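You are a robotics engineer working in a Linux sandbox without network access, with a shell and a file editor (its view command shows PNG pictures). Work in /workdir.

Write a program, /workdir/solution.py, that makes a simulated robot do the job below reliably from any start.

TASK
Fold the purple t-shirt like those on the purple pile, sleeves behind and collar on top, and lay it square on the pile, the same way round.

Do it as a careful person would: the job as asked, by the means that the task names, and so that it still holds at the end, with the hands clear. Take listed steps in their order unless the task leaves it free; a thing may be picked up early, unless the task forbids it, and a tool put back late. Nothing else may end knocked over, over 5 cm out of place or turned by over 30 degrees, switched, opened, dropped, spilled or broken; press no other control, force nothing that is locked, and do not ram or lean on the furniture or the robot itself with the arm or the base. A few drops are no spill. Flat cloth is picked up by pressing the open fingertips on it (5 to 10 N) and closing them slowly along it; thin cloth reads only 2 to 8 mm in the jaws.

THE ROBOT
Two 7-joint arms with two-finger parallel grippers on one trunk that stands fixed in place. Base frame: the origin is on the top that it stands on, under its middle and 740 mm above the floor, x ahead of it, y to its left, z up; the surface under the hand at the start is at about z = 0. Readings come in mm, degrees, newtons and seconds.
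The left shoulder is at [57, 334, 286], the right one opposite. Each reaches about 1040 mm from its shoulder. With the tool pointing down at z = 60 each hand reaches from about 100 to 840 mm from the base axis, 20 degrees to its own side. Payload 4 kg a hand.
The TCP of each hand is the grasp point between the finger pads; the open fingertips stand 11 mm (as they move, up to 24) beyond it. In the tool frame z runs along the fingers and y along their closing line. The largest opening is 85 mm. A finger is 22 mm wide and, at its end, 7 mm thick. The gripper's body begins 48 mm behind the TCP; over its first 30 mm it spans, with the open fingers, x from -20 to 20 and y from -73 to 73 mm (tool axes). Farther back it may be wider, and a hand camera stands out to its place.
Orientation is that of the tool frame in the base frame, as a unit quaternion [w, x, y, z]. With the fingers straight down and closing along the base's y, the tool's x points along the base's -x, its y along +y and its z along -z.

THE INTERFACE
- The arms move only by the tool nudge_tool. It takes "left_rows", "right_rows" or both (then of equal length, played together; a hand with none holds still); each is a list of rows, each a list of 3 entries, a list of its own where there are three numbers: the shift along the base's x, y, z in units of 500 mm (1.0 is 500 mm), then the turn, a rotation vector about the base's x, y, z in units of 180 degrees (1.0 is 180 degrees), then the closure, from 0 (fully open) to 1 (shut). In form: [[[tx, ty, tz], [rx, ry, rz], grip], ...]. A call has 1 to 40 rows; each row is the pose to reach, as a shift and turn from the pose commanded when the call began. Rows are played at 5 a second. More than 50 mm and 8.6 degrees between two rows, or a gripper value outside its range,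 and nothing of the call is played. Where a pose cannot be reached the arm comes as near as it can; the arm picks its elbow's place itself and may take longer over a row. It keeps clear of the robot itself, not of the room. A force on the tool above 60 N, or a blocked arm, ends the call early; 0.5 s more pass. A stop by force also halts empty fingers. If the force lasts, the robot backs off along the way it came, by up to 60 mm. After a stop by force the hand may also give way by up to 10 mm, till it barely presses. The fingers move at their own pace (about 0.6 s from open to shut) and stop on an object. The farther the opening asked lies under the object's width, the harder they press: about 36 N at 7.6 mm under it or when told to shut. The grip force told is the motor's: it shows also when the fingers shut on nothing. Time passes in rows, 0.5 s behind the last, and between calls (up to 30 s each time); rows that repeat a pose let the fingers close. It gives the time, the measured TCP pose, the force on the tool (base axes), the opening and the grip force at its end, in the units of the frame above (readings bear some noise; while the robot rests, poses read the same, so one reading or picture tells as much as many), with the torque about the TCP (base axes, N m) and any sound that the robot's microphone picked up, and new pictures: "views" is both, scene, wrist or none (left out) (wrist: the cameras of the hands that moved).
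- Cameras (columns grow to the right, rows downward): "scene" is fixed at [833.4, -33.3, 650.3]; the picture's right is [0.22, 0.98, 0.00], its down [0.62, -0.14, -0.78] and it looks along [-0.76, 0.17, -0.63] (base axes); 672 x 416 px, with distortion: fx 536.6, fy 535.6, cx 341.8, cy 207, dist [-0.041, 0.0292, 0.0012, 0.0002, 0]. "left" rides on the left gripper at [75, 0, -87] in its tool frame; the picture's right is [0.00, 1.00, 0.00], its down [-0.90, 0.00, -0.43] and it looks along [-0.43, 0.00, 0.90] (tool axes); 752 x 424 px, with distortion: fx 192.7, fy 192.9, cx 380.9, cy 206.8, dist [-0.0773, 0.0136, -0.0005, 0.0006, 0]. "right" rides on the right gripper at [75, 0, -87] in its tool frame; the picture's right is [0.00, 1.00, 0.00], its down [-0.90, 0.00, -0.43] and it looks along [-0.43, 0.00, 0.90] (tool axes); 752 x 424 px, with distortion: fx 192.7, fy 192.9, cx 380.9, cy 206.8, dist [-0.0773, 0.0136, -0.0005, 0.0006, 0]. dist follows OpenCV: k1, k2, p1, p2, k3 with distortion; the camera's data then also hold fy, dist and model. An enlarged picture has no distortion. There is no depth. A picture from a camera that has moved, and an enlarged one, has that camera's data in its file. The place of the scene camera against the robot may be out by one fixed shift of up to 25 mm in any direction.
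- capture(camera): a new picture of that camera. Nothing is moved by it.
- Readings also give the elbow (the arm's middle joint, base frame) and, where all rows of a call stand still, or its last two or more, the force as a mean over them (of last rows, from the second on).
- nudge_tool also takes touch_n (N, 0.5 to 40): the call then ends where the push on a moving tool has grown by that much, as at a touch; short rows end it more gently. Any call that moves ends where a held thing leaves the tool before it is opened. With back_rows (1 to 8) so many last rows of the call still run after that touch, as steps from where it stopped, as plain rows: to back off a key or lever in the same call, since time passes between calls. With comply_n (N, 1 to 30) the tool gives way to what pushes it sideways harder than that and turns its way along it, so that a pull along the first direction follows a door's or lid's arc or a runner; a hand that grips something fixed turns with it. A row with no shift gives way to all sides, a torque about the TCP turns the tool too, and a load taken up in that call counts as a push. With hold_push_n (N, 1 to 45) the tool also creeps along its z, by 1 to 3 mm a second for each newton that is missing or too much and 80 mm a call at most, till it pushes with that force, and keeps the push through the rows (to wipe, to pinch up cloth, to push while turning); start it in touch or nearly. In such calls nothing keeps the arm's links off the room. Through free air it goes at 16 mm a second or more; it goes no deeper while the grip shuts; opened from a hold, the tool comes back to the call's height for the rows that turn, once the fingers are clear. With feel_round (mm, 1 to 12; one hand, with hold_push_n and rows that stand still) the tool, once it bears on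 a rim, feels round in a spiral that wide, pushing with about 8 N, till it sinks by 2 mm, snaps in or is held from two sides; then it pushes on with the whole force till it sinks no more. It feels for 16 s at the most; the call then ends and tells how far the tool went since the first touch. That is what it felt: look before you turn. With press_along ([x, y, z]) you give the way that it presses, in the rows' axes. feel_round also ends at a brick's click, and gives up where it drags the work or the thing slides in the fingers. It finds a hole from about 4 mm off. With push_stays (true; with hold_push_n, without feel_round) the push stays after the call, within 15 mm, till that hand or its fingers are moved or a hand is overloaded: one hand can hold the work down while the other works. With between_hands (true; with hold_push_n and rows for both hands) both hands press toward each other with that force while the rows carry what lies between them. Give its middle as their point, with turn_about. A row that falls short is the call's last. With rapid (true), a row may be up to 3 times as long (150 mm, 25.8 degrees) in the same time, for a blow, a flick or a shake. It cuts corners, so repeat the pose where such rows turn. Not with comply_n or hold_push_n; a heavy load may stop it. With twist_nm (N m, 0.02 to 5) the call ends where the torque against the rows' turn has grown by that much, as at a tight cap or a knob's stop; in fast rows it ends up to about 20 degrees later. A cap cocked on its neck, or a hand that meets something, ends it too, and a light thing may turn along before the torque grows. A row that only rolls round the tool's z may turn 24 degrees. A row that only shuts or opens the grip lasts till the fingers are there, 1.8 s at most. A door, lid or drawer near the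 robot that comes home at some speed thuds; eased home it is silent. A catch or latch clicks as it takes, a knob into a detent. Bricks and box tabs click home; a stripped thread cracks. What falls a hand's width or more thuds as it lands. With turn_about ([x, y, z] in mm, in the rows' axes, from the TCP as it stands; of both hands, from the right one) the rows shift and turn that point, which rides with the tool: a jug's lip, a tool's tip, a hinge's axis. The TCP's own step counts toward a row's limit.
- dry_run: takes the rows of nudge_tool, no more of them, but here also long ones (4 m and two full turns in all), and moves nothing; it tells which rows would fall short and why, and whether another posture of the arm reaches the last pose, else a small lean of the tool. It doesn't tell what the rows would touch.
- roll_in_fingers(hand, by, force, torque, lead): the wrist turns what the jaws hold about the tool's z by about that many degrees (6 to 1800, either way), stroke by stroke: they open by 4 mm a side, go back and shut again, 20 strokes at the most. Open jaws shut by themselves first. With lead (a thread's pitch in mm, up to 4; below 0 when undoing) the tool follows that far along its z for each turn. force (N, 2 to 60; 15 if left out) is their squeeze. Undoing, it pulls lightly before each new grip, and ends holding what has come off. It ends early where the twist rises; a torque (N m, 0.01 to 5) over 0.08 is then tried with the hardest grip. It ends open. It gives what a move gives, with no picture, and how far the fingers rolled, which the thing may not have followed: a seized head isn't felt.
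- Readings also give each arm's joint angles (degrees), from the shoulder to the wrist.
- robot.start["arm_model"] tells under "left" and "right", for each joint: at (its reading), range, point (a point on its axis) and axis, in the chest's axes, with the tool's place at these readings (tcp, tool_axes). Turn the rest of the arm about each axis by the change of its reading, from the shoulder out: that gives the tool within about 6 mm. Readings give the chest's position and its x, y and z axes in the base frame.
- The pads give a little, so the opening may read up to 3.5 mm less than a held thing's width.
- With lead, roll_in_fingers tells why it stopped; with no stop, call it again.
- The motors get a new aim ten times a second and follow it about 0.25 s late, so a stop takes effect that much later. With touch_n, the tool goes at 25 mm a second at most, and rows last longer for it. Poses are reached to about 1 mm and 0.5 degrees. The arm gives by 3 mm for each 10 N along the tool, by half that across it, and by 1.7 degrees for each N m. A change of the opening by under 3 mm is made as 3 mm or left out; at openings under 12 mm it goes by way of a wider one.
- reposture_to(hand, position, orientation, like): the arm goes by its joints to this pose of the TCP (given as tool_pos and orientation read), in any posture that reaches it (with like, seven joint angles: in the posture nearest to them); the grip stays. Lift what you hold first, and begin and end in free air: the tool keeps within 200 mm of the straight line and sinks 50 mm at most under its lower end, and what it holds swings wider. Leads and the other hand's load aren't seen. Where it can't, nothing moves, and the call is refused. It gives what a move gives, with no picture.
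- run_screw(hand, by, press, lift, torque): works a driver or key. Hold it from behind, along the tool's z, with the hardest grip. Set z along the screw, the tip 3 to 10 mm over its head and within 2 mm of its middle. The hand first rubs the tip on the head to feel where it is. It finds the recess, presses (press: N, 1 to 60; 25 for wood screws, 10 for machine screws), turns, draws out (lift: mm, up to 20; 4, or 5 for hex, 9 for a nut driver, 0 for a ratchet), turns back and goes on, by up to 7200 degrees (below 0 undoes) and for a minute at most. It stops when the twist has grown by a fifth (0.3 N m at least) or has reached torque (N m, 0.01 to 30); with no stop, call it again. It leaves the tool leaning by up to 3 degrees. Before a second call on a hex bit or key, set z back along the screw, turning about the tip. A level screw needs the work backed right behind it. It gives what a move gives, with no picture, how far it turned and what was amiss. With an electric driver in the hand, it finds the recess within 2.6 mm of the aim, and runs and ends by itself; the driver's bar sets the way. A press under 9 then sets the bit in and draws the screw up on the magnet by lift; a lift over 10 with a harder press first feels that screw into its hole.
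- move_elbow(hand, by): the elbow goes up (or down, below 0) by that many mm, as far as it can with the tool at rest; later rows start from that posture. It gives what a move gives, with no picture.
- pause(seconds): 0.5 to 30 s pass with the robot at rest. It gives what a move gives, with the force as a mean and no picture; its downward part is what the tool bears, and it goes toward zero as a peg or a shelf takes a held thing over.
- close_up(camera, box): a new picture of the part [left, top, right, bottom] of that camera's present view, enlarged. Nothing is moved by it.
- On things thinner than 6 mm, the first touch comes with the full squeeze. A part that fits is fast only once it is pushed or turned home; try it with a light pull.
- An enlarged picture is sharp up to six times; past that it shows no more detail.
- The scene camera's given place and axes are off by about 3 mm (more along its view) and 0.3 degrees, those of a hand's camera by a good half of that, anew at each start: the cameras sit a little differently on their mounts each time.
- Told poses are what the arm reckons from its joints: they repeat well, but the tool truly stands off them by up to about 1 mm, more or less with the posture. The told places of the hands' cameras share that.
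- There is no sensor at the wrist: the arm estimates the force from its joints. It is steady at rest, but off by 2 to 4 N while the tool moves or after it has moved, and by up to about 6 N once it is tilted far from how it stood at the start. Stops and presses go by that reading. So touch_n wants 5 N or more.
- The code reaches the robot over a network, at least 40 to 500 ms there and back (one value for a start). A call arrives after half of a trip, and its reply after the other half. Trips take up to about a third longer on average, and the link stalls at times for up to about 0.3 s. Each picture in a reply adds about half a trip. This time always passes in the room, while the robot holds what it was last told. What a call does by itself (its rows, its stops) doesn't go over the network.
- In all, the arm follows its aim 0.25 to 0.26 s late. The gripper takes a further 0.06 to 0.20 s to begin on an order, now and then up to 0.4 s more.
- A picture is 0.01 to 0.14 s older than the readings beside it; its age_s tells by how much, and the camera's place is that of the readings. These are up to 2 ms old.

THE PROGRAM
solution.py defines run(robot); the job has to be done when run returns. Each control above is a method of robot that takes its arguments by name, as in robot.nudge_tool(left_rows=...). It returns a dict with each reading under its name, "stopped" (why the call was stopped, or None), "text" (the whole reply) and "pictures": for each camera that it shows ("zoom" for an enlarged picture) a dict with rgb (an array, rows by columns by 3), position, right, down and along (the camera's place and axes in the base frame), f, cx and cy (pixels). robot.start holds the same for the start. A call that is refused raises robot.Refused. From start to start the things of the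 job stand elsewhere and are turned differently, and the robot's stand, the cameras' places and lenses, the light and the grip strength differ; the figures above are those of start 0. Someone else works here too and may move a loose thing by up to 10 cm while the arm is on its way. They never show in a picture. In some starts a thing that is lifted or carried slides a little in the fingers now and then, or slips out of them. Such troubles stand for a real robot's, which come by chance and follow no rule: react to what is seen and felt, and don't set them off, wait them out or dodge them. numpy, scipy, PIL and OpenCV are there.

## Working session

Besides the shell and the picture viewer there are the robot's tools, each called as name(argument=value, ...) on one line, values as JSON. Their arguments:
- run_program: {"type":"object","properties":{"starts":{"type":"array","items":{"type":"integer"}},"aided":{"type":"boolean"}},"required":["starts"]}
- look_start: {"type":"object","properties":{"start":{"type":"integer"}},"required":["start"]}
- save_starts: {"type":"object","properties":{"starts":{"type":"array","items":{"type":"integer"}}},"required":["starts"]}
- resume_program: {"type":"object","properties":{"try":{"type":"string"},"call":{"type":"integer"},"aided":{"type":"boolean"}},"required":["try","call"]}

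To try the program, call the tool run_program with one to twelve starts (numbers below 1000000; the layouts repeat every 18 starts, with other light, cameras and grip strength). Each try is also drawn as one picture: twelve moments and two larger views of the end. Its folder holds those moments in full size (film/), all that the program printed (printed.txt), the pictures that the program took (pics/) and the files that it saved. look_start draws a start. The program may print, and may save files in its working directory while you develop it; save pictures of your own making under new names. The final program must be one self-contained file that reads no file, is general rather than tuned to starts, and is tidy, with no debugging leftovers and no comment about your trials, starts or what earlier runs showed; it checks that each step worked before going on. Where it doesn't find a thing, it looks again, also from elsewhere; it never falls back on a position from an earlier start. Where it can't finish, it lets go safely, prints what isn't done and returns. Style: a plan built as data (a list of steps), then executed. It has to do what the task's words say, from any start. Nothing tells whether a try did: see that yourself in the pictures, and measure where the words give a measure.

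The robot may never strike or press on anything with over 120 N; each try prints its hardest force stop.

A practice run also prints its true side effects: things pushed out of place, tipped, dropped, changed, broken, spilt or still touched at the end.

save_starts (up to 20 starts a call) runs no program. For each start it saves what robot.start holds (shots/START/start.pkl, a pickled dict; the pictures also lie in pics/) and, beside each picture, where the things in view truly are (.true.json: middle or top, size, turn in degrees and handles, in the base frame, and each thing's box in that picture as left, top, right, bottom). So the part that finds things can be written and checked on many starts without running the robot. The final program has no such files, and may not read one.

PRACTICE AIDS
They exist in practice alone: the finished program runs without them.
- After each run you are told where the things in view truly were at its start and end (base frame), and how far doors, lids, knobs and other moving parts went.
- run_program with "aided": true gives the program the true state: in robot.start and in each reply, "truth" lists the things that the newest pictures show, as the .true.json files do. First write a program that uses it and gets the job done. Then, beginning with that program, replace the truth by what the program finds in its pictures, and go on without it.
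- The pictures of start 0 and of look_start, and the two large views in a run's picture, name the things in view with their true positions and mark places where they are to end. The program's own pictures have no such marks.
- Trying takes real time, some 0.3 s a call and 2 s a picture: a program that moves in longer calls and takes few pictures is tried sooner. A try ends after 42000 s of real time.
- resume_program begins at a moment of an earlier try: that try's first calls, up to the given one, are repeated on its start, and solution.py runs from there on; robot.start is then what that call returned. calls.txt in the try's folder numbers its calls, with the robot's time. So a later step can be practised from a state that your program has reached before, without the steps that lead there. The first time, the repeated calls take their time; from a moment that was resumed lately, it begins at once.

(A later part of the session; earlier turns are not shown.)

run_program(starts=[14,11,8,9,13,17,5,4,7,1,3,6], aided=true)

```text
start 14: the program ran to its end; ended at 233 s after 87 calls; force stops 0; side effects: none; picture: runs/008_start14/film.png
truly, at the start (base frame, mm): purple t-shirt middle [294.0, -35.0, 2.0], its own corners (two of the hem, then the upper outer ends) [[569.0, 42.0, 2.0], [454.0, -271.0, 2.0], [100.0, -232.0, 3.0], [273.0, 242.0, 3.0]], the middle of its top edge [104.0, 35.0, 2.0], 100% lying open
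truly, at the end (base frame, mm): purple t-shirt middle [294.0, -35.0, 2.0], its own corners (two of the hem, then the upper outer ends) [[569.0, 42.0, 2.0], [454.0, -271.0, 2.0], [100.0, -232.0, 3.0], [273.0, 242.0, 3.0]], the middle of its top edge [104.0, 35.0, 2.0], 100% lying open; folded purple t-shirt middle [269.0, 475.0, 52.0], turned 110.0 degrees; folded purple t-shirt middle [265.0, 470.0, 31.0], turned 111.0 degrees; folded purple t-shirt middle [268.0, 476.0, 10.0], turned 108.0 degrees
> [19.1, 4.3, -6.4, 102.7, 0.8, 72.9, -25.5] [ 25.   4.   0. 103.   0.  73. -25.] None
shirt [88.6, 41.5, -20.0, 451.3] (np.float64(1.0), np.float64(1.0))
pile [271.2 475.2   0. ] [ 20.8 220.9  84.1  92.5  54. ]
   repost 3 left 6.5 [-30.5, 7.3, 3.1, 99.2, -0.5, 73.2, 93.6] -> [21.7, 9.1, -0.7, 115.3, 0.3, 55.7, -2.5] [ 23.   9.   0. 116.   0.  55.  -3.] None
   AMISS a hand fell short of its aim
    4 rows 8 late 2.1 {'right': 51.2, 'left': 9.1} {'right': 0.3, 'left': 0.3} {'right': [210.0, -80.0, 97.0, -200.0, -4.0, 33.0, 0.0], 'left': [462.0, -189.0, 40.0, 160.0, -4.0, 0.0, 0.0]} {'right': [18.0, 27.4, -5.6, 128.5, -28.8, 51.1, -18.6], 'left': [41.5, 69.8, -44.8, 44.0, 44.9, 80.9, -52.2]}
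   AMISS a hand fell short of its aim
    4 rows 7 late -0.5 {'right': 143.2, 'left': 33.0} {'right': 0.3, 'left': 0.3} {'right': [240.0, 5.0, 40.0, -200.0, -4.0, 33.0, 0.0], 'left': [473.0, -158.0, 40.0, 160.0, -4.0, 0.0, 0.0]} {'right': [18.9, 27.9, -6.0, 127.5, -29.2, 51.0, -19.6], 'left': [40.2, 68.8, -44.7, 46.8, 45.0, 79.4, -52.7]}
   AMISS a hand fell short of its aim
    4 rows 10 late -0.4 {'right': 177.3, 'left': 88.7} {'right': 0.2, 'left': 0.3} {'right': [259.0, 58.0, 86.0, -200.0, -4.0, 33.0, 28.0], 'left': [492.0, -106.0, 80.0, 160.0, -4.0, 0.0, 28.0]} {'right': [19.9, 29.4, -6.4, 126.4, -29.9, 50.3, -20.3], 'left': [39.0, 68.0, -44.7, 48.7, 44.9, 78.6, -52.8]}
    5 rows 8 late 1.0 {'left': 0.5, 'right': 1.2} {'left': 0.3, 'right': 0.3} {'left': [372.0, 13.0, 40.0, 250.0, 22.0, -0.0, 0.0], 'right': [324.0, -118.0, 40.0, -290.0, -22.0, 0.0, 0.0]} {'left': [70.4, 33.1, 21.5, 127.6, 13.4, 2.7, -137.7], 'right': [88.5, 33.7, 38.2, 135.6, 8.0, 11.2, -173.9]}
    5 rows 1 late 1.9 {'left': 0.6, 'right': 1.1} {'left': 0.3, 'right': 0.3} {'left': [372.0, 13.0, 40.0, 250.0, 22.0, -0.0, 16.0], 'right': [324.0, -118.0, 40.0, -290.0, -22.0, -0.0, 16.0]} {'left': [70.4, 33.1, 21.5, 127.5, 13.4, 2.8, -137.6], 'right': [88.4, 33.7, 38.2, 135.6, 8.0, 11.2, -173.9]}
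   repost 5 right 11.9 [55.3, 10.1, 35.0, 115.8, -6.5, 55.7, -126.9] -> [-1.0, 12.5, 0.9, 104.5, -0.1, 63.2, 91.7] [ -2.  12.   0. 105.   0.  63.  92.] None
   repost 6 left 9.5 [23.6, 4.3, -1.1, 102.7, 0.0, 73.1, -24.7] -> [20.1, 15.3, -2.1, 107.1, 0.8, 57.7, 147.3] [ 22.  15.   0. 107.   0.  58. 148.] None
   repost 7 left 6.4 [20.7, 10.8, -1.1, 95.1, 0.3, 74.3, -22.0] -> [25.5, 10.7, 1.7, 113.3, -0.6, 56.2, -113.3] [  24.   11.    0.  113.    0.   56. -114.] None
shut 0.0 0.0 clock 232.4 real 674 14:46:23

start 11: the program ran to its end; ended at 232 s after 87 calls; force stops 0; side effects: none; picture: runs/008_start11/film.png
truly, at the start (base frame, mm): purple t-shirt middle [355.0, 71.0, 2.0], its own corners (two of the hem, then the upper outer ends) [[592.0, 229.0, 2.0], [580.0, -104.0, 2.0], [232.0, -176.0, 3.0], [250.0, 328.0, 3.0]], the middle of its top edge [152.0, 79.0, 2.0], 100% lying open; folded purple t-shirt middle [387.0, 498.0, 52.0], turned 120.0 degrees; folded purple t-shirt middle [386.0, 495.0, 31.0], turned 121.0 degrees; folded purple t-shirt middle [387.0, 503.0, 10.0], turned 119.0 degrees
truly, at the end (base frame, mm): purple t-shirt middle [355.0, 71.0, 2.0], its own corners (two of the hem, then the upper outer ends) [[592.0, 229.0, 2.0], [580.0, -104.0, 2.0], [232.0, -176.0, 3.0], [250.0, 328.0, 3.0]], the middle of its top edge [152.0, 79.0, 2.0], 100% lying open; folded purple t-shirt middle [387.0, 498.0, 52.0], turned 120.0 degrees; folded purple t-shirt middle [386.0, 495.0, 31.0], turned 121.0 degrees; folded purple t-shirt middle [387.0, 503.0, 10.0], turned 119.0 degrees
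   repost 0 left 6.9 [38.0, 34.3, 73.1, 91.7, -33.3, 79.1, -141.1] -> [30.3, 4.2, 6.0, 102.7, -0.6, 73.4, -24.3] [ 25.   4.   0. 103.   0.  73. -25.] None
   repost 0 right 9.9 [-3.9, 18.0, -32.0, 89.0, 9.8, 75.7, 150.6] -> [18.1, 4.4, -7.0, 102.6, 0.4, 73.0, -25.0] [ 25.   4.   0. 103.   0.  73. -25.] None
shirt [138.9, 80.6, -2.1, 448.8] (np.float64(1.0), np.float64(0.9943181818181818))
pile [388.1 494.2   0. ] [ 31.  218.4  84.8  90.2  56. ]
   repost 5 right 11.2 [46.9, 9.6, 25.4, 115.5, -4.9, 55.5, -111.3] -> [0.4, 12.2, 2.5, 105.1, -0.4, 62.6, 91.9] [ -2.  12.   0. 105.   0.  63.  92.] None
   repost 6 left 8.8 [23.0, 4.6, -1.1, 102.3, -0.2, 73.0, -24.3] -> [18.9, 16.0, -3.2, 106.1, 1.0, 58.1, 129.5] [ 22.  16.   0. 106.   0.  58. 131.] None
shut 0.0 0.0 clock 231.9 real 652 14:46:23

start 8: the program ran to its end; ended at 241 s after 87 calls; force stops 0; side effects: none; picture: runs/008_start8/film.png
truly, at the start (base frame, mm): purple t-shirt middle [306.0, 45.0, 2.0], its own corners (two of the hem, then the upper outer ends) [[500.0, 254.0, 2.0], [566.0, -73.0, 2.0], [243.0, -225.0, 3.0], [144.0, 269.0, 3.0]], the middle of its top edge [107.0, 5.0, 2.0], 100% lying open; folded purple t-shirt middle [358.0, 525.0, 52.0], turned 111.0 degrees; folded purple t-shirt middle [355.0, 520.0, 31.0], turned 112.0 degrees; folded purple t-shirt middle [357.0, 526.0, 10.0], turned 109.0 degrees
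truly, at the end (base frame, mm): purple t-shirt middle [306.0, 45.0, 2.0], its own corners (two of the hem, then the upper outer ends) [[500.0, 254.0, 2.0], [566.0, -73.0, 2.0], [243.0, -225.0, 3.0], [144.0, 269.0, 3.0]], the middle of its top edge [107.0, 5.0, 2.0], 100% lying open; folded purple t-shirt middle [358.0, 525.0, 52.0], turned 111.0 degrees
0.7, 11.3, 450.5] (np.float64(1.0), np.float64(0.9943181818181818))
   repost 2 left 6.2 [19.6, 4.4, -5.6, 102.7, 0.5, 73.1, -25.6] -> [-6.1, 1.3, 10.8, 106.0, -0.2, 72.7, 77.1] [-16.   2.   0. 106.   0.  73.  76.] None
pile [358.6 521.3   0. ] [ 21.4 220.2  86.1  91.3  54. ]
   repost 3 left 7.3 [-37.4, 11.2, 1.5, 94.5, -0.4, 74.6, 98.6] -> [12.2, 6.9, -1.2, 118.1, 0.3, 54.9, -24.7] [ 14.   7.   0. 118.   0.  55. -25.] None
    3 rows 8 late 2.8 {'left': 24.4, 'right': 1.3} {'left': 0.2, 'right': 0.3} {'left': [230.0, 103.0, 91.0, 191.0, 4.0, 22.0, 0.0], 'right': [495.0, 172.0, 40.0, -169.0, 4.0, -3.0, 0.0]} {'left': [-5.9, 31.7, -47.1, 125.5, 4.8, 43.4, -53.4], 'right': [51.5, 61.8, 0.3, 49.0, 4.9, 69.5, -41.5]}
   AMISS a hand fell short of its aim
    3 rows 7 late -0.4 {'left': 115.9, 'right': 29.3} {'left': 0.2, 'right': 0.3} {'left': [247.0, 17.0, 40.0, 191.0, 4.0, 22.0, 0.0], 'right': [502.0, 140.0, 40.0, -169.0, 4.0, -3.0, 0.0]} {'left': [-4.2, 32.5, -46.5, 124.5, 4.9, 43.3, -54.3], 'right': [51.3, 61.5, 0.3, 49.9, 5.0, 69.0, -41.3]}
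   AMISS a hand fell short of its aim
    3 rows 9 late -0.2 {'left': 154.2, 'right': 83.9} {'left': 0.3, 'right': 0.2} {'left': [258.0, -38.0, 80.0, 191.0, 4.0, 22.0, 28.0], 'right': [513.0, 85.0, 80.0, -169.0, 4.0, -3.0, 28.0]} {'left': [-2.8, 33.3, -45.9, 124.2, 5.2, 42.5, -55.1], 'right': [50.5, 60.3, 0.2, 52.4, 5.1, 67.5, -40.7]}
    5 rows 8 late 1.1 {'left': 0.3, 'right': 1.1} {'left': 0.3, 'right': 0.4} {'left': [335.0, 121.0, 40.0, 281.0, 22.0, 0.0, 0.0], 'right': [363.0, -17.0, 40.0, -259.0, -22.0, 0.0, 0.0]} {'left': [84.3, 32.6, 37.0, 138.1, 13.3, 5.2, -168.1], 'right': [76.7, 33.8, 25.3, 127.1, 17.7, 6.1, -153.4]}
    5 rows 1 late 1.0 {'left': 0.3, 'right': 0.9} {'left': 0.3, 'right': 0.4} {'left': [335.0, 121.0, 40.0, 281.0, 22.0, 0.0, 16.0], 'right': [363.0, -17.0, 40.0, -259.0, -22.0, 0.0, 16.0]} {'left': [84.2, 32.6, 36.9, 138.1, 13.3, 5.2, -168.1], 'right': [76.6, 33.8, 25.3, 127.1, 17.7, 6.1, -153.4]}
   repost 5 left 6.1 [43.7, 9.4, 22.0, 115.3, -4.4, 55.7, -120.9] -> [22.1, 13.0, 1.4, 99.9, -0.4, 66.8, -20.7] [ 21.  13.   0. 100.   0.  67. -21.] None
   repost 5 right 10.9 [27.3, 9.4, 2.9, 115.0, -0.7, 55.3, -103.0] -> [-2.9, 12.4, -1.3, 104.7, 0.2, 62.8, 91.5] [ -2.  12.   0. 105.   0.  63.  92.] None
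   repost 6 left 8.8 [23.2, 4.8, -1.2, 102.2, -0.2, 73.2, -24.0] -> [19.9, 15.7, -1.9, 106.4, 0.6, 58.0, 116.8] [ 22.  16.   0. 107.   0.  58. 117.] None
shut 0.0 0.0 clock 240.7 real 654 14:46:56

start 9: the program ran to its end; ended at 222 s after 87 calls; force stops 0; side effects: none; picture: runs/008_start9/film.png
truly, at the start (base frame, mm): purple t-shirt middle [288.0, 33.0, 2.0], its own corners (two of the hem, then the upper outer ends) [[555.0, 133.0, 2.0], [468.0, -189.0, 2.0], [111.0, -181.0, 3.0], [243.0, 306.0, 3.0]], the middle of its top edge [92.0, 86.0, 2.0], 100% lying open; folded purple t-shirt middle [412.0, 443.0, 52.0], turned 110.0 degrees; folded purple t-shirt middle [409.0, 438.0, 31.0], turned 111.0 degrees; folded purple t-shirt middle [411.0, 444.0, 10.0], turned 109.0 degrees
truly, at the end (base frame, mm): purple t-shirt middle [288.0, 33.0, 2.0], its own corners (two of the hem, then the upper outer ends) [[555.0, 133.0, 2.0], [468.0, -189.0, 2.0], [111.0, -181.0, 3.0], [243.0, 306.0, 3.0]], the middle of its top edge [92.0, 86.0, 2.0], 100% lying open; folded purple t-shirt middle [412.0, 443.0, 52.0], turned 110.0 degrees; folded purple t-shirt middle [409.0, 438.0, 31.0], turned 111.0 degrees; folded purple t-shirt middle [411.0, 444.0, 10.0], turned 109.0 degrees
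   repost 0 left 9.5 [-38.2, 27.3, -68.0, 89.5, 25.7, 80.5, 148.1] -> [18.3, 4.5, -7.3, 102.6, 0.8, 73.1, -25.8] [ 25.   4.   0. 103.   0.  73. -25.] None
   repost 0 right 9.4 [-7.3, 20.2, -37.2, 96.8, 13.0, 67.4, 146.9] -> [20.9, 4.2, -4.2, 102.8, 0.3, 72.9, -25.2] [ 25.   4.   0. 103.   0.  73. -25.] None
shirt [79.0, 92.0, -15.2, 450.3] (np.float64(1.0), np.float64(0.9886363636363636))
pile [413.7 444.8   0. ] [ 21.3 220.6  86.6  91.9  52. ]
    5 rows 8 late 0.7 {'left': 1.3, 'right': 0.6} {'left': 0.5, 'right': 0.3} {'left': [368.0, 86.0, 40.0, 255.0, 22.0, 0.0, 0.0], 'right': [331.0, -49.0, 40.0, -285.0, -22.0, -0.0, 0.0]} {'left': [66.5, 30.1, 24.6, 137.0, 13.8, -3.5, -135.8], 'right': [90.0, 36.4, 35.9, 125.8, 2.7, 17.7, -168.5]}
    5 rows 1 late 1.0 {'left': 1.2, 'right': 0.4} {'left': 0.4, 'right': 0.3} {'left': [368.0, 86.0, 40.0, 255.0, 22.0, 0.0, 16.0], 'right': [331.0, -49.0, 40.0, -285.0, -22.0, -0.0, 16.0]} {'left': [67.1, 30.2, 25.2, 137.5, 13.6, -4.5, -135.7], 'right': [90.0, 36.5, 35.9, 125.8, 2.7, 17.7, -168.5]}
   repost 5 right 11.5 [53.0, 10.3, 32.8, 115.3, -6.6, 56.2, -122.2] -> [-0.9, 12.3, 0.8, 104.8, 0.0, 62.8, 91.8] [ -2.  12.   0. 105.   0.  63.  92.] None
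   repost 6 left 9.2 [24.1, 4.6, -0.7, 102.4, 0.1, 73.2, -24.7] -> [19.3, 15.6, -2.9, 106.6, 1.0, 57.7, 142.4] [ 22.  16.   0. 107.   0.  58. 144.] None
shut 0.0 0.0 clock 221.5 real 626 14:46:22

start 13: the program ran to its end; ended at 249 s after 87 calls; force stops 0; side effects: none; picture: runs/008_start13/film.png
truly, at the start (base frame, mm): purple t-shirt middle [284.0, -33.0, 2.0], its own corners (two of the hem, then the upper outer ends) [[469.0, 184.0, 2.0], [549.0, -140.0, 2.0], [233.0, -306.0, 3.0], [112.0, 184.0, 3.0]], the middle of its top edge [87.0, -82.0, 2.0], 100% lying open; folded purple t-shirt middle [325.0, 389.0, 52.0], turned 117.0 degrees; folded purple t-shirt middle [323.0, 386.0, 31.0], turned 118.0 degrees; folded purple t-shirt middle [325.0, 395.0, 10.0], turned 116.0 degrees
truly, at the end (base frame, mm): purple t-shirt middle [284.0, -33.0, 2.0], its own corners (two of the hem, then the upper outer ends) [[469.0, 184.0, 2.0], [549.0, -140.0, 2.0], [233.0, -306.0, 3.0], [112.0, 184.0, 3.0]], the middle of its top edge [87.0, -82.0, 2.0], 100% lying open; folded purple t-shirt middle [325.0, 389.0, 52.0], turned 117.0 degrees; folded purple t-shirt middle [323.0, 386.0, 31.0], turned 118.0 degrees; folded purple t-shirt middle [325.0, 395.0, 10.0], turned 116.0 degrees
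3.9, 448.9] (np.float64(1.0), np.float64(0.9886363636363636))
pile [328.5 386.    0. ] [ 28.3 219.5  84.1  92.2  56. ]
   repost 3 left 7.1 [-6.7, 2.5, 13.8, 104.7, -0.5, 73.1, 80.6] -> [25.2, 9.7, 0.5, 114.5, 0.0, 55.8, -38.4] [ 25.  10.   0. 115.   0.  56. -39.] None
   AMISS a hand fell short of its aim
    3 rows 8 late 0.7 {'left': 32.6, 'right': 9.3} {'left': 0.3, 'right': 0.3} {'left': [206.0, 23.0, 92.0, 194.0, 4.0, 25.0, 0.0], 'right': [466.0, 105.0, 40.0, -166.0, 4.0, 0.0, 0.0]} {'left': [32.7, 26.8, -8.2, 122.3, -26.4, 46.4, -32.9], 'right': [49.0, 54.1, -0.5, 66.5, 3.9, 61.7, -37.4]}
   AMISS a hand fell short of its aim
    3 rows 7 late 0.8 {'left': 114.5, 'right': 31.7} {'left': 0.4, 'right': 0.3} {'left': [228.0, -63.0, 40.0, 194.0, 4.0, 25.0, 0.0], 'right': [474.0, 74.0, 40.0, -166.0, 4.0, 0.0, 0.0]} {'left': [16.4, 32.7, -33.8, 119.1, -9.4, 42.4, -53.0], 'right': [48.3, 53.6, -0.6, 67.6, 4.0, 61.0, -36.8]}
    3 rows 9 late 3.9 {'left': 1.2, 'right': 0.4} {'left': 0.2, 'right': 0.4} {'left': [241.0, -118.0, 80.0, 194.0, 4.0, 25.0, 28.0], 'right': [487.0, 20.0, 80.0, -166.0, 4.0, 0.0, 28.0]} {'left': [78.4, 47.9, 45.6, 94.2, -56.8, 75.7, -24.3], 'right': [41.1, 45.3, -0.7, 77.4, 5.0, 59.5, -30.0]}
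   repost 5 left 6.1 [20.4, 4.5, -4.4, 102.7, 0.2, 73.0, -25.2] -> [18.4, 23.4, 0.4, 94.9, -0.2, 61.8, -121.9] [  18.   23.    0.   95.    0.   62. -122.] None
    5 rows 8 late 1.0 {'left': 0.7, 'right': 0.7} {'left': 0.3, 'right': 0.5} {'left': [332.0, 52.0, 40.0, 284.0, 22.0, 0.0, 0.0], 'right': [366.0, -84.0, 40.0, -256.0, -22.0, -0.0, 0.0]} {'left': [89.5, 36.0, 35.7, 126.7, 3.7, 16.3, -167.7], 'right': [69.0, 30.5, 26.4, 137.3, 15.2, -4.1, -139.6]}
    5 rows 1 late 1.3 {'left': 0.5, 'right': 0.7} {'left': 0.2, 'right': 0.4} {'left': [332.0, 52.0, 40.0, 284.0, 22.0, 0.0, 16.0], 'right': [366.0, -84.0, 40.0, -256.0, -22.0, -0.0, 16.0]} {'left': [89.3, 36.0, 35.6, 126.7, 3.8, 16.4, -167.7], 'right': [68.9, 30.5, 26.3, 137.3, 15.1, -4.1, -139.5]}
   repost 5 left 6.1 [51.9, 10.2, 31.6, 115.3, -6.2, 56.1, -121.1] -> [22.0, 13.3, 1.2, 99.5, -0.3, 67.4, -20.9] [ 21.  13.   0. 100.   0.  67. -21.] None
   repost 5 right 10.8 [20.5, 9.5, -4.6, 114.7, 0.5, 55.4, -101.5] -> [-1.8, 12.3, -0.1, 104.9, 0.1, 62.7, 91.4] [ -2.  12.   0. 105.   0.  63.  92.] None
   repost 6 left 8.9 [23.1, 4.5, -1.9, 102.5, 0.1, 73.1, -25.2] -> [18.7, 15.7, -3.4, 106.5, 1.1, 57.9, 113.6] [ 22.  16.   0. 107.   0.  58. 114.] None
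shut 0.0 0.0 clock 249.0 real 639 14:46:52

start 17: the program ran to its end; ended at 222 s after 87 calls; force stops 0; side effects: none; picture: runs/008_start17/film.png
truly, at the start (base frame, mm): purple t-shirt middle [288.0, -73.0, 2.0], its own corners (two of the hem, then the upper outer ends) [[490.0, 128.0, 2.0], [543.0, -200.0, 2.0], [215.0, -340.0, 3.0], [135.0, 158.0, 3.0]], the middle of its top edge [88.0, -105.0, 2.0], 100% lying open; folded purple t-shirt middle [327.0, 382.0, 52.0], turned 118.0 degrees; folded purple t-shirt middle [326.0, 380.0, 31.0], turned 119.0 degrees; folded purple t-shirt middle [327.0, 388.0, 10.0], turned 117.0 degrees
truly, at the end (base frame, mm): purple t-shirt middle [288.0, -73.0, 2.0], its own corners (two of the hem, then the upper outer ends) [[490.0, 128.0, 2.0], [543.0, -200.0, 2.0], [215.0, -340.0, 3.0], [135.0, 158.0, 3.0]], the middle of its top edge [88.0, -105.0, 2.0], 100% lying open; folded purple t-shirt middle [327.0, 382.0, 52.0], turned 118.0 degrees; folded purple t-shirt middle [326.0, 380.0, 31.0], turned 119.0 degrees; folded purple t-shirt middle [327.0, 388.0, 10.0], turned 117.0 degrees
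   repost 0 left 9.7 [-4.0, 17.6, -31.8, 88.9, 9.3, 76.1, 151.1] -> [18.4, 4.5, -6.9, 102.6, 0.5, 73.1, -25.5] [ 25.   4.   0. 103.   0.  73. -25.] None
   repost 0 right 9.1 [-45.5, 36.4, -85.8, 91.1, 36.3, 86.5, 138.3] -> [23.1, 4.1, -1.7, 102.9, 0.1, 72.9, -24.9] [ 25.   4.   0. 103.   0.  73. -25.] None
shirt [74.4, -105.1, 9.0, 449.6] (np.float64(1.0), np.float64(1.0))
pile [327.4 381.    0. ] [ 29.1 218.6  84.2  91.2  56. ]
   repost 3 left 6.5 [-7.3, 2.0, 11.4, 105.2, -0.1, 73.0, 78.7] -> [23.3, 9.8, -1.8, 114.5, 0.4, 55.6, -34.1] [ 25.  10.   0. 115.   0.  56. -34.] None
    5 rows 8 late 0.7 {'left': 0.4, 'right': 0.7} {'left': 0.6, 'right': 0.5} {'left': [336.0, 7.0, 40.0, 279.0, 22.0, 0.0, 0.0], 'right': [358.0, -131.0, 40.0, -261.0, -22.0, -1.0, 0.0]} {'left': [90.2, 38.0, 34.0, 120.6, 3.6, 19.6, -166.2], 'right': [70.8, 30.0, 32.2, 142.3, 17.9, -6.2, -143.5]}
    5 rows 1 late 1.1 {'left': 0.2, 'right': 0.6} {'left': 0.6, 'right': 0.5} {'left': [336.0, 7.0, 40.0, 279.0, 22.0, 0.0, 16.0], 'right': [358.0, -131.0, 40.0, -261.0, -22.0, -1.0, 16.0]} {'left': [90.1, 38.0, 33.9, 120.6, 3.6, 19.6, -166.3], 'right': [70.9, 30.1, 32.3, 142.4, 17.8, -6.3, -143.4]}
   repost 5 right 10.8 [22.3, 9.7, -3.0, 114.5, 0.7, 55.7, -106.2] -> [-4.3, 12.4, -3.2, 104.8, 0.9, 62.7, 90.5] [ -2.  12.   0. 105.   0.  63.  92.] None
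   repost 6 left 8.1 [21.9, 4.5, -2.4, 102.5, -0.1, 72.8, -24.3] -> [18.2, 15.8, -4.0, 106.4, 1.2, 57.7, 118.2] [ 22.  16.   0. 107.   0.  58. 119.] None
   repost 7 left 6.3 [21.4, 10.3, -0.6, 95.6, 0.6, 73.9, -22.1] -> [26.2, 10.7, 2.3, 113.3, -0.4, 55.9, -113.9] [  24.   11.    0.  113.    0.   56. -114.] None
shut 0.0 0.0 clock 221.5 real 604 14:46:56

start 5: the program ran to its end; ended at 224 s after 87 calls; force stops 0; side effects: none; picture: runs/008_start5/film.png
truly, at the start (base frame, mm): purple t-shirt middle [368.0, -3.0, 2.0], its own corners (two of the hem, then the upper outer ends) [[597.0, 166.0, 2.0], [602.0, -166.0, 2.0], [256.0, -257.0, 3.0], [250.0, 248.0, 3.0]], the middle of its top edge [165.0, -6.0, 2.0], 100% lying open; folded purple t-shirt middle [313.0, 453.0, 52.0], turned 57.0 degrees; folded purple t-shirt middle [308.0, 448.0, 31.0], turned 58.0 degrees; folded purple t-shirt middle [316.0, 451.0, 10.0], turned 56.0 degrees
truly, at the end (base frame, mm): purple t-shirt middle [368.0, -3.0, 2.0], its own corners (two of the hem, then the upper outer ends) [[597.0, 166.0, 2.0], [602.0, -166.0, 2.0], [256.0, -257.0, 3.0], [250.0, 248.0, 3.0]], the middle of its top edge [165.0, -6.0, 2.0], 100% lying open; folded purple t-shirt middle [313.0, 453.0, 52.0], turned 57.0 degrees; folded purple t-shirt middle [308.0, 448.0, 31.0], turned 58.0 degrees; folded purple t-shirt middle [316.0, 451.0, 10.0], turned 56.0 degrees
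   repost 0 left 9.5 [-38.2, 34.9, -68.4, 87.3, 32.8, 79.9, 147.5] -> [20.1, 4.4, -5.0, 102.6, 0.3, 73.1, -25.2] [ 25.   4.   0. 103.   0.  73. -25.] None
   repost 0 right 9.6 [-5.3, 19.6, -34.1, 94.7, 11.6, 69.2, 148.6] -> [18.1, 4.5, -7.4, 102.4, 0.8, 73.2, -25.5] [ 25.   4.   0. 103.   0.  73. -25.] None
shirt [151.7, -6.4, 0.7, 445.6] (np.float64(0.9829545454545454), np.float64(0.9884393063583815))
pile [314.3 450.6   0. ] [-32.2 220.8  88.1  89.4  52. ]
   repost 3 left 6.4 [-27.8, 6.1, 1.3, 100.8, -0.1, 73.6, 89.1] -> [16.4, 8.1, -2.8, 116.5, 0.6, 55.4, -20.0] [ 19.   8.   0. 117.   0.  55. -20.] None
   repost 5 right 11.0 [37.1, 9.8, 14.4, 114.9, -3.0, 55.9, -110.5] -> [-4.5, 12.4, -3.3, 104.6, 0.7, 62.8, 91.0] [ -2.  12.   0. 105.   0.  63.  92.] None
   repost 6 left 9.2 [22.4, 4.9, -2.3, 102.1, 0.2, 72.9, -24.5] -> [18.1, 16.2, -4.0, 105.7, 1.3, 58.3, 126.5] [ 22.  16.   0. 106.   0.  58. 128.] None
shut 0.0 0.0 clock 224.4 real 638 14:46:22

start 4: the program ran to its end; ended at 246 s after 87 calls; force stops 0; side effects: none; picture: runs/008_start4/film.png
truly, at the start (base frame, mm): purple t-shirt middle [338.0, -5.0, 2.0], its own corners (two of the hem, then the upper outer ends) [[548.0, 188.0, 2.0], [587.0, -143.0, 2.0], [253.0, -269.0, 3.0], [194.0, 233.0, 3.0]], the middle of its top edge [137.0, -28.0, 2.0], 100% lying open; folded purple t-shirt middle [298.0, 510.0, 52.0], turned 79.0 degrees; folded purple t-shirt middle [292.0, 514.0, 31.0], turned 80.0 degrees; folded purple t-shirt middle [299.0, 518.0, 10.0], turned 78.0 degrees
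truly, at the end (base frame, mm): purple t-shirt middle [338.0, -5.0, 2.0], its own corners (two of the hem, then the upper outer ends) [[548.0, 188.0, 2.0], [587.0, -143.0, 2.0], [253.0, -269.0, 3.0], [194.0, 233.0, 3.0]], the middle of its top edge [137.0, -28.0, 2.0], 100% lying open; folded purple t-shirt middle [298.0, 510.0, 52.0], turned 79.0 degrees; folded purple t-shirt middle [292.0, 514.0, 31.0], turned 80.0 degrees; folded purple t-shirt middle [299.0, 518.0, 10.0], turned 78.0 degrees
   repost 0 left 9.7 [-38.1, 28.8, -65.1, 96.6, 27.3, 72.3, 147.1] -> [19.5, 4.4, -6.0, 102.6, 0.7, 73.2, -25.4] [ 25.   4.   0. 103.   0.  73. -25.] None
   repost 0 right 9.8 [-12.4, 17.7, -43.9, 91.3, 12.5, 76.1, 146.7] -> [21.9, 4.3, -3.3, 102.8, 0.5, 73.0, -25.3] [ 25.   4.   0. 103.   0.  73. -25.] None
shirt [123.1, -28.7, 6.6, 449.4] (np.float64(1.0), np.float64(1.0))
   repost 2 left 6.2 [18.8, 4.5, -6.1, 102.7, 0.2, 73.1, -25.4] -> [-5.2, 1.2, 9.7, 106.0, -0.3, 73.1, 74.9] [-14.   1.   0. 106.   0.  73.  74.] None
pile [297.1 508.9   0. ] [ -9.8 219.3  86.2  90.9  53. ]
   repost 3 left 7.3 [-35.7, 10.1, 2.0, 95.9, -0.6, 74.2, 97.9] -> [18.1, 8.5, -2.4, 116.2, 0.4, 55.3, -27.0] [ 20.   8.   0. 116.   0.  55. -27.] None
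   repost 5 right 11.1 [28.0, 9.5, 3.7, 114.6, -0.8, 55.8, -107.5] -> [-2.7, 12.6, -1.1, 104.6, 0.2, 63.0, 91.3] [ -2.  12.   0. 105.   0.  63.  92.] None
   repost 6 left 8.4 [22.3, 4.9, -2.0, 102.0, -0.2, 73.3, -24.3] -> [18.2, 16.0, -4.1, 106.2, 1.4, 58.0, 120.2] [ 22.  16.   0. 106.   0.  58. 122.] None
   AMISS a move was stopped (stopped in row 1 (left hand): the arm was blocked (arm near the other arm); the commanded pose is now the measured one)
    7 rows 13 late 1.5 {'left': 282.5, 'right': 283.5} {'left': 35.3, 'right': 33.6} {'left': [403.0, 568.0, 100.0, 260.0, -35.0, 0.0, 0.0], 'right': [377.0, 418.0, 100.0, -100.0, -35.0, -30.0, 0.0]} {'left': [-2.9, -2.3, 62.7, 109.7, 1.8, 71.2, -15.7], 'right': [81.9, 55.3, -3.4, 25.2, 2.5, 75.5, -3.8]}
shut 0.0 0.0 clock 245.5 real 696 14:46:22

start 7: the program ran to its end; ended at 214 s after 87 calls; force stops 0; side effects: none; picture: runs/008_start7/film.png
truly, at the start (base frame, mm): purple t-shirt middle [307.0, 47.0, 2.0], its own corners (two of the hem, then the upper outer ends) [[565.0, 169.0, 2.0], [504.0, -159.0, 2.0], [148.0, -180.0, 3.0], [240.0, 316.0, 3.0]], the middle of its top edge [108.0, 84.0, 2.0], 100% lying open; folded purple t-shirt middle [377.0, 477.0, 52.0], turned 87.0 degrees; folded purple t-shirt middle [371.0, 474.0, 31.0], turned 88.0 degrees; folded purple t-shirt middle [377.0, 482.0, 10.0], turned 86.0 degrees
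truly, at the end (base frame, mm): purple t-shirt middle [307.0, 47.0, 2.0], its own corners (two of the hem, then the upper outer ends) [[565.0, 169.0, 2.0], [504.0, -159.0, 2.0], [148.0, -180.0, 3.0], [240.0, 316.0, 3.0]], the middle of its top edge [108.0, 84.0, 2.0], 100% lying open; folded purple t-shirt middle [377.0, 477.0, 52.0], turned 87.0 degrees; folded purple t-shirt middle [371.0, 474.0, 31.0], turned 88.0 degrees; folded purple t-shirt middle [377.0, 482.0, 10.0], turned 86.0 degrees
   repost 0 left 9.5 [-37.3, 25.8, -65.0, 89.6, 23.7, 79.8, 150.2] -> [18.7, 4.4, -6.6, 102.7, 0.6, 72.9, -25.6] [ 25.   4.   0. 103.   0.  73. -25.] None
   repost 0 right 9.4 [-12.6, 17.1, -44.2, 92.0, 12.2, 75.9, 146.8] -> [22.8, 4.2, -2.3, 102.9, 0.4, 72.9, -25.2] [ 25.   4.   0. 103.   0.  73. -25.] None
shirt [91.6, 89.6, -10.6, 450.5] (np.float64(1.0), np.float64(0.9943181818181818))
pile [376.4 479.7   0. ] [ -1.4 218.8  84.2  90.9  55. ]
   repost 5 right 12.0 [53.7, 10.1, 33.5, 115.6, -6.7, 55.8, -117.3] -> [-0.7, 12.3, 1.1, 104.7, 0.0, 62.9, 91.5] [ -2.  12.   0. 105.   0.  63.  92.] None
   repost 6 left 9.6 [23.3, 4.8, -1.2, 102.1, -0.2, 73.2, -24.2] -> [18.6, 15.8, -3.7, 106.4, 1.3, 58.0, 137.6] [ 22.  16.   0. 107.   0.  58. 139.] None
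shut 0.0 0.0 clock 213.7 real 587 14:46:55

start 1: the program ran to its end; ended at 236 s after 87 calls; force stops 0; side effects: none; picture: runs/008_start1/film.png
truly, at the start (base frame, mm): purple t-shirt middle [308.0, -46.0, 2.0], its own corners (two of the hem, then the upper outer ends) [[515.0, 151.0, 2.0], [560.0, -179.0, 2.0], [229.0, -311.0, 3.0], [160.0, 189.0, 3.0]], the middle of its top edge [107.0, -73.0, 2.0], 100% lying open; folded purple t-shirt middle [350.0, 389.0, 52.0], turned 106.0 degrees
truly, at the end (base frame, mm): purple t-shirt middle [308.0, -46.0, 2.0], its own corners (two of the hem, then the upper outer ends) [[515.0, 151.0, 2.0], [560.0, -179.0, 2.0], [229.0, -311.0, 3.0], [160.0, 189.0, 3.0]], the middle of its top edge [107.0, -73.0, 2.0], 100% lying open; folded purple t-shirt middle [350.0, 389.0, 52.0], turned 106.0 degrees; folded purple t-shirt middle [346.0, 381.0, 31.0], turned 107.0 degrees; folded purple t-shirt middle [349.0, 387.0, 10.0], turned 104.0 degrees
   repost 0 left 9.9 [-3.3, 24.5, -32.2, 79.7, 12.9, 79.2, 151.1] -> [22.3, 4.4, -2.8, 102.7, 0.4, 73.1, -24.8] [ 25.   4.   0. 103.   0.  73. -25.] None
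   repost 0 right 9.2 [-45.7, 36.7, -86.4, 91.2, 36.7, 86.9, 137.9] -> [19.4, 4.4, -6.1, 102.7, 0.8, 73.0, -25.4] [ 25.   4.   0. 103.   0.  73. -25.] None
shirt [91.1, -73.6, 7.6, 451.7] (np.float64(1.0), np.float64(0.9886363636363636))
pile [354.  386.1   0. ] [ 16.7 219.7  84.8  91.7  58. ]
   repost 3 left 6.6 [-18.2, 2.5, 2.0, 104.7, -0.3, 72.8, 80.1] -> [23.7, 9.8, -1.5, 114.4, 0.5, 55.8, -33.0] [ 25.  10.   0. 115.   0.  56. -33.] None
   repost 5 right 11.0 [23.9, 9.5, -1.2, 114.9, 0.4, 55.3, -107.2] -> [-3.8, 12.5, -2.5, 104.7, 0.4, 62.9, 91.1] [ -2.  12.   0. 105.   0.  63.  92.] None
   repost 6 left 9.1 [23.7, 4.9, -0.7, 102.1, -0.1, 73.1, -24.4] -> [18.9, 15.8, -3.2, 106.4, 1.0, 57.8, 119.8] [ 22.  16.   0. 106.   0.  58. 121.] None
shut 0.0 0.0 clock 236.2 real 644 14:46:56

start 3: the program ran to its end; ended at 231 s after 87 calls; force stops 0; side effects: none; picture: runs/008_start3/film.png
truly, at the start (base frame, mm): purple t-shirt middle [288.0, 13.0, 2.0], its own corners (two of the hem, then the upper outer ends) [[537.0, 153.0, 2.0], [500.0, -178.0, 2.0], [146.0, -225.0, 3.0], [202.0, 276.0, 3.0]], the middle of its top edge [86.0, 35.0, 2.0], 100% lying open; folded purple t-shirt middle [373.0, 491.0, 52.0], turned 78.0 degrees; folded purple t-shirt middle [368.0, 495.0, 31.0], turned 79.0 degrees; folded purple t-shirt middle [375.0, 498.0, 10.0], turned 77.0 degrees
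truly, at the end (base frame, mm): purple t-shirt middle [288.0, 13.0, 2.0], its own corners (two of the hem, then the upper outer ends) [[537.0, 153.0, 2.0], [500.0, -178.0, 2.0], [146.0, -225.0, 3.0], [202.0, 276.0, 3.0]], the middle of its top edge [86.0, 35.0, 2.0], 100% lying open; folded purple t-shirt middle [373.0, 491.0, 52.0], turned 78.0 degrees; folded purple t-shirt middle [368.0, 495.0, 31.0], turned 79.0 degrees; folded purple t-shirt middle [375.0, 498.0, 10.0], turned 77.0 degrees
   repost 0 left 9.1 [-30.5, 35.9, -73.2, 85.9, 34.3, 83.7, 136.5] -> [22.2, 4.4, -3.0, 102.7, 0.4, 73.1, -25.1] [ 25.   4.   0. 103.   0.  73. -25.] None
   repost 0 right 9.6 [-12.2, 17.9, -43.7, 91.2, 12.6, 76.0, 146.8] -> [24.7, 4.4, -0.2, 102.6, 0.1, 73.2, -24.7] [ 25.   4.   0. 103.   0.  73. -25.] None
shirt [73.2, 37.9, -6.4, 448.0] (np.float64(1.0), np.float64(0.9943181818181818))
pile [375.2 488.5   0. ] [-10.7 219.9  86.6  90.8  53. ]
   repost 3 left 6.2 [-33.5, 8.5, 1.6, 97.8, -0.5, 73.7, 94.9] -> [13.0, 7.3, -2.3, 117.5, 0.8, 55.3, -9.0] [ 15.   7.   0. 118.   0.  55.  -9.] None
   repost 5 right 11.4 [45.1, 9.5, 23.5, 115.5, -4.6, 55.4, -115.8] -> [-1.0, 12.2, 0.9, 105.0, -0.2, 62.6, 91.7] [ -2.  12.   0. 105.   0.  63.  92.] None
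   repost 6 left 9.7 [22.5, 5.0, -1.8, 101.9, -0.1, 73.3, -24.3] -> [18.8, 15.9, -3.1, 106.1, 1.0, 58.1, 134.1] [ 22.  16.   0. 106.   0.  58. 135.] None
shut 0.0 0.0 clock 231.0 real 656 14:46:20

start 6: the program ran to its end; ended at 234 s after 87 calls; force stops 0; side effects: none; picture: runs/008_start6/film.png
truly, at the start (base frame, mm): purple t-shirt middle [313.0, 5.0, 2.0], its own corners (two of the hem, then the upper outer ends) [[552.0, 161.0, 2.0], [536.0, -172.0, 2.0], [187.0, -241.0, 3.0], [210.0, 263.0, 3.0]], the middle of its top edge [110.0, 15.0, 2.0], 100% lying open; folded purple t-shirt middle [290.0, 455.0, 52.0], turned 90.0 degrees; folded purple t-shirt middle [282.0, 449.0, 31.0], turned 92.0 degrees; folded purple t-shirt middle [290.0, 457.0, 10.0], turned 89.0 degrees
truly, at the end (base frame, mm): purple t-shirt middle [313.0, 5.0, 2.0], its own corners (two of the hem, then the upper outer ends) [[552.0, 161.0, 2.0], [536.0, -172.0, 2.0], [187.0, -241.0, 3.0], [210.0, 263.0, 3.0]], the middle of its top edge [110.0, 15.0, 2.0], 100% lying open; folded purple t-shirt middle [290.0, 455.0, 52.0], turned 90.0 degrees; folded purple t-shirt middle [282.0, 449.0, 31.0], turned 92.0 degrees; folded purple t-shirt middle [290.0, 457.0, 10.0], turned 89.0 degrees
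   repost 0 left 9.8 [-8.2, 13.2, -34.9, 95.7, 7.8, 73.6, 151.7] -> [23.2, 4.4, -1.7, 102.6, 0.1, 73.2, -25.2] [ 25.   4.   0. 103.   0.  73. -25.] None
   repost 0 right 9.5 [-8.6, 18.6, -38.7, 95.1, 12.2, 70.5, 147.3] -> [22.5, 4.3, -2.5, 102.7, 0.2, 73.1, -25.1] [ 25.   4.   0. 103.   0.  73. -25.] None
shirt [94.8, 18.6, -2.8, 450.6] (np.float64(1.0), np.float64(0.9886363636363636))
pile [289.4 452.7   0. ] [  1.4 217.8  83.1  91.4  56. ]
   repost 3 left 6.2 [-28.5, 6.4, 2.1, 100.3, 0.0, 73.2, 90.3] -> [15.3, 7.6, -1.0, 117.2, 0.2, 55.3, -13.6] [ 16.   8.   0. 117.   0.  55. -14.] None
   repost 5 right 11.3 [40.9, 9.7, 18.7, 115.0, -3.6, 55.9, -113.0] -> [-1.6, 12.2, 0.2, 104.9, 0.0, 62.7, 91.9] [ -2.  12.   0. 105.   0.  63.  92.] None
   repost 6 left 8.8 [23.4, 4.8, -1.3, 102.1, 0.2, 73.4, -24.5] -> [19.0, 15.9, -3.2, 106.1, 1.2, 58.0, 129.8] [ 22.  16.   0. 106.   0.  58. 131.] None
shut 0.0 0.0 clock 233.9 real 634 14:46:53
```

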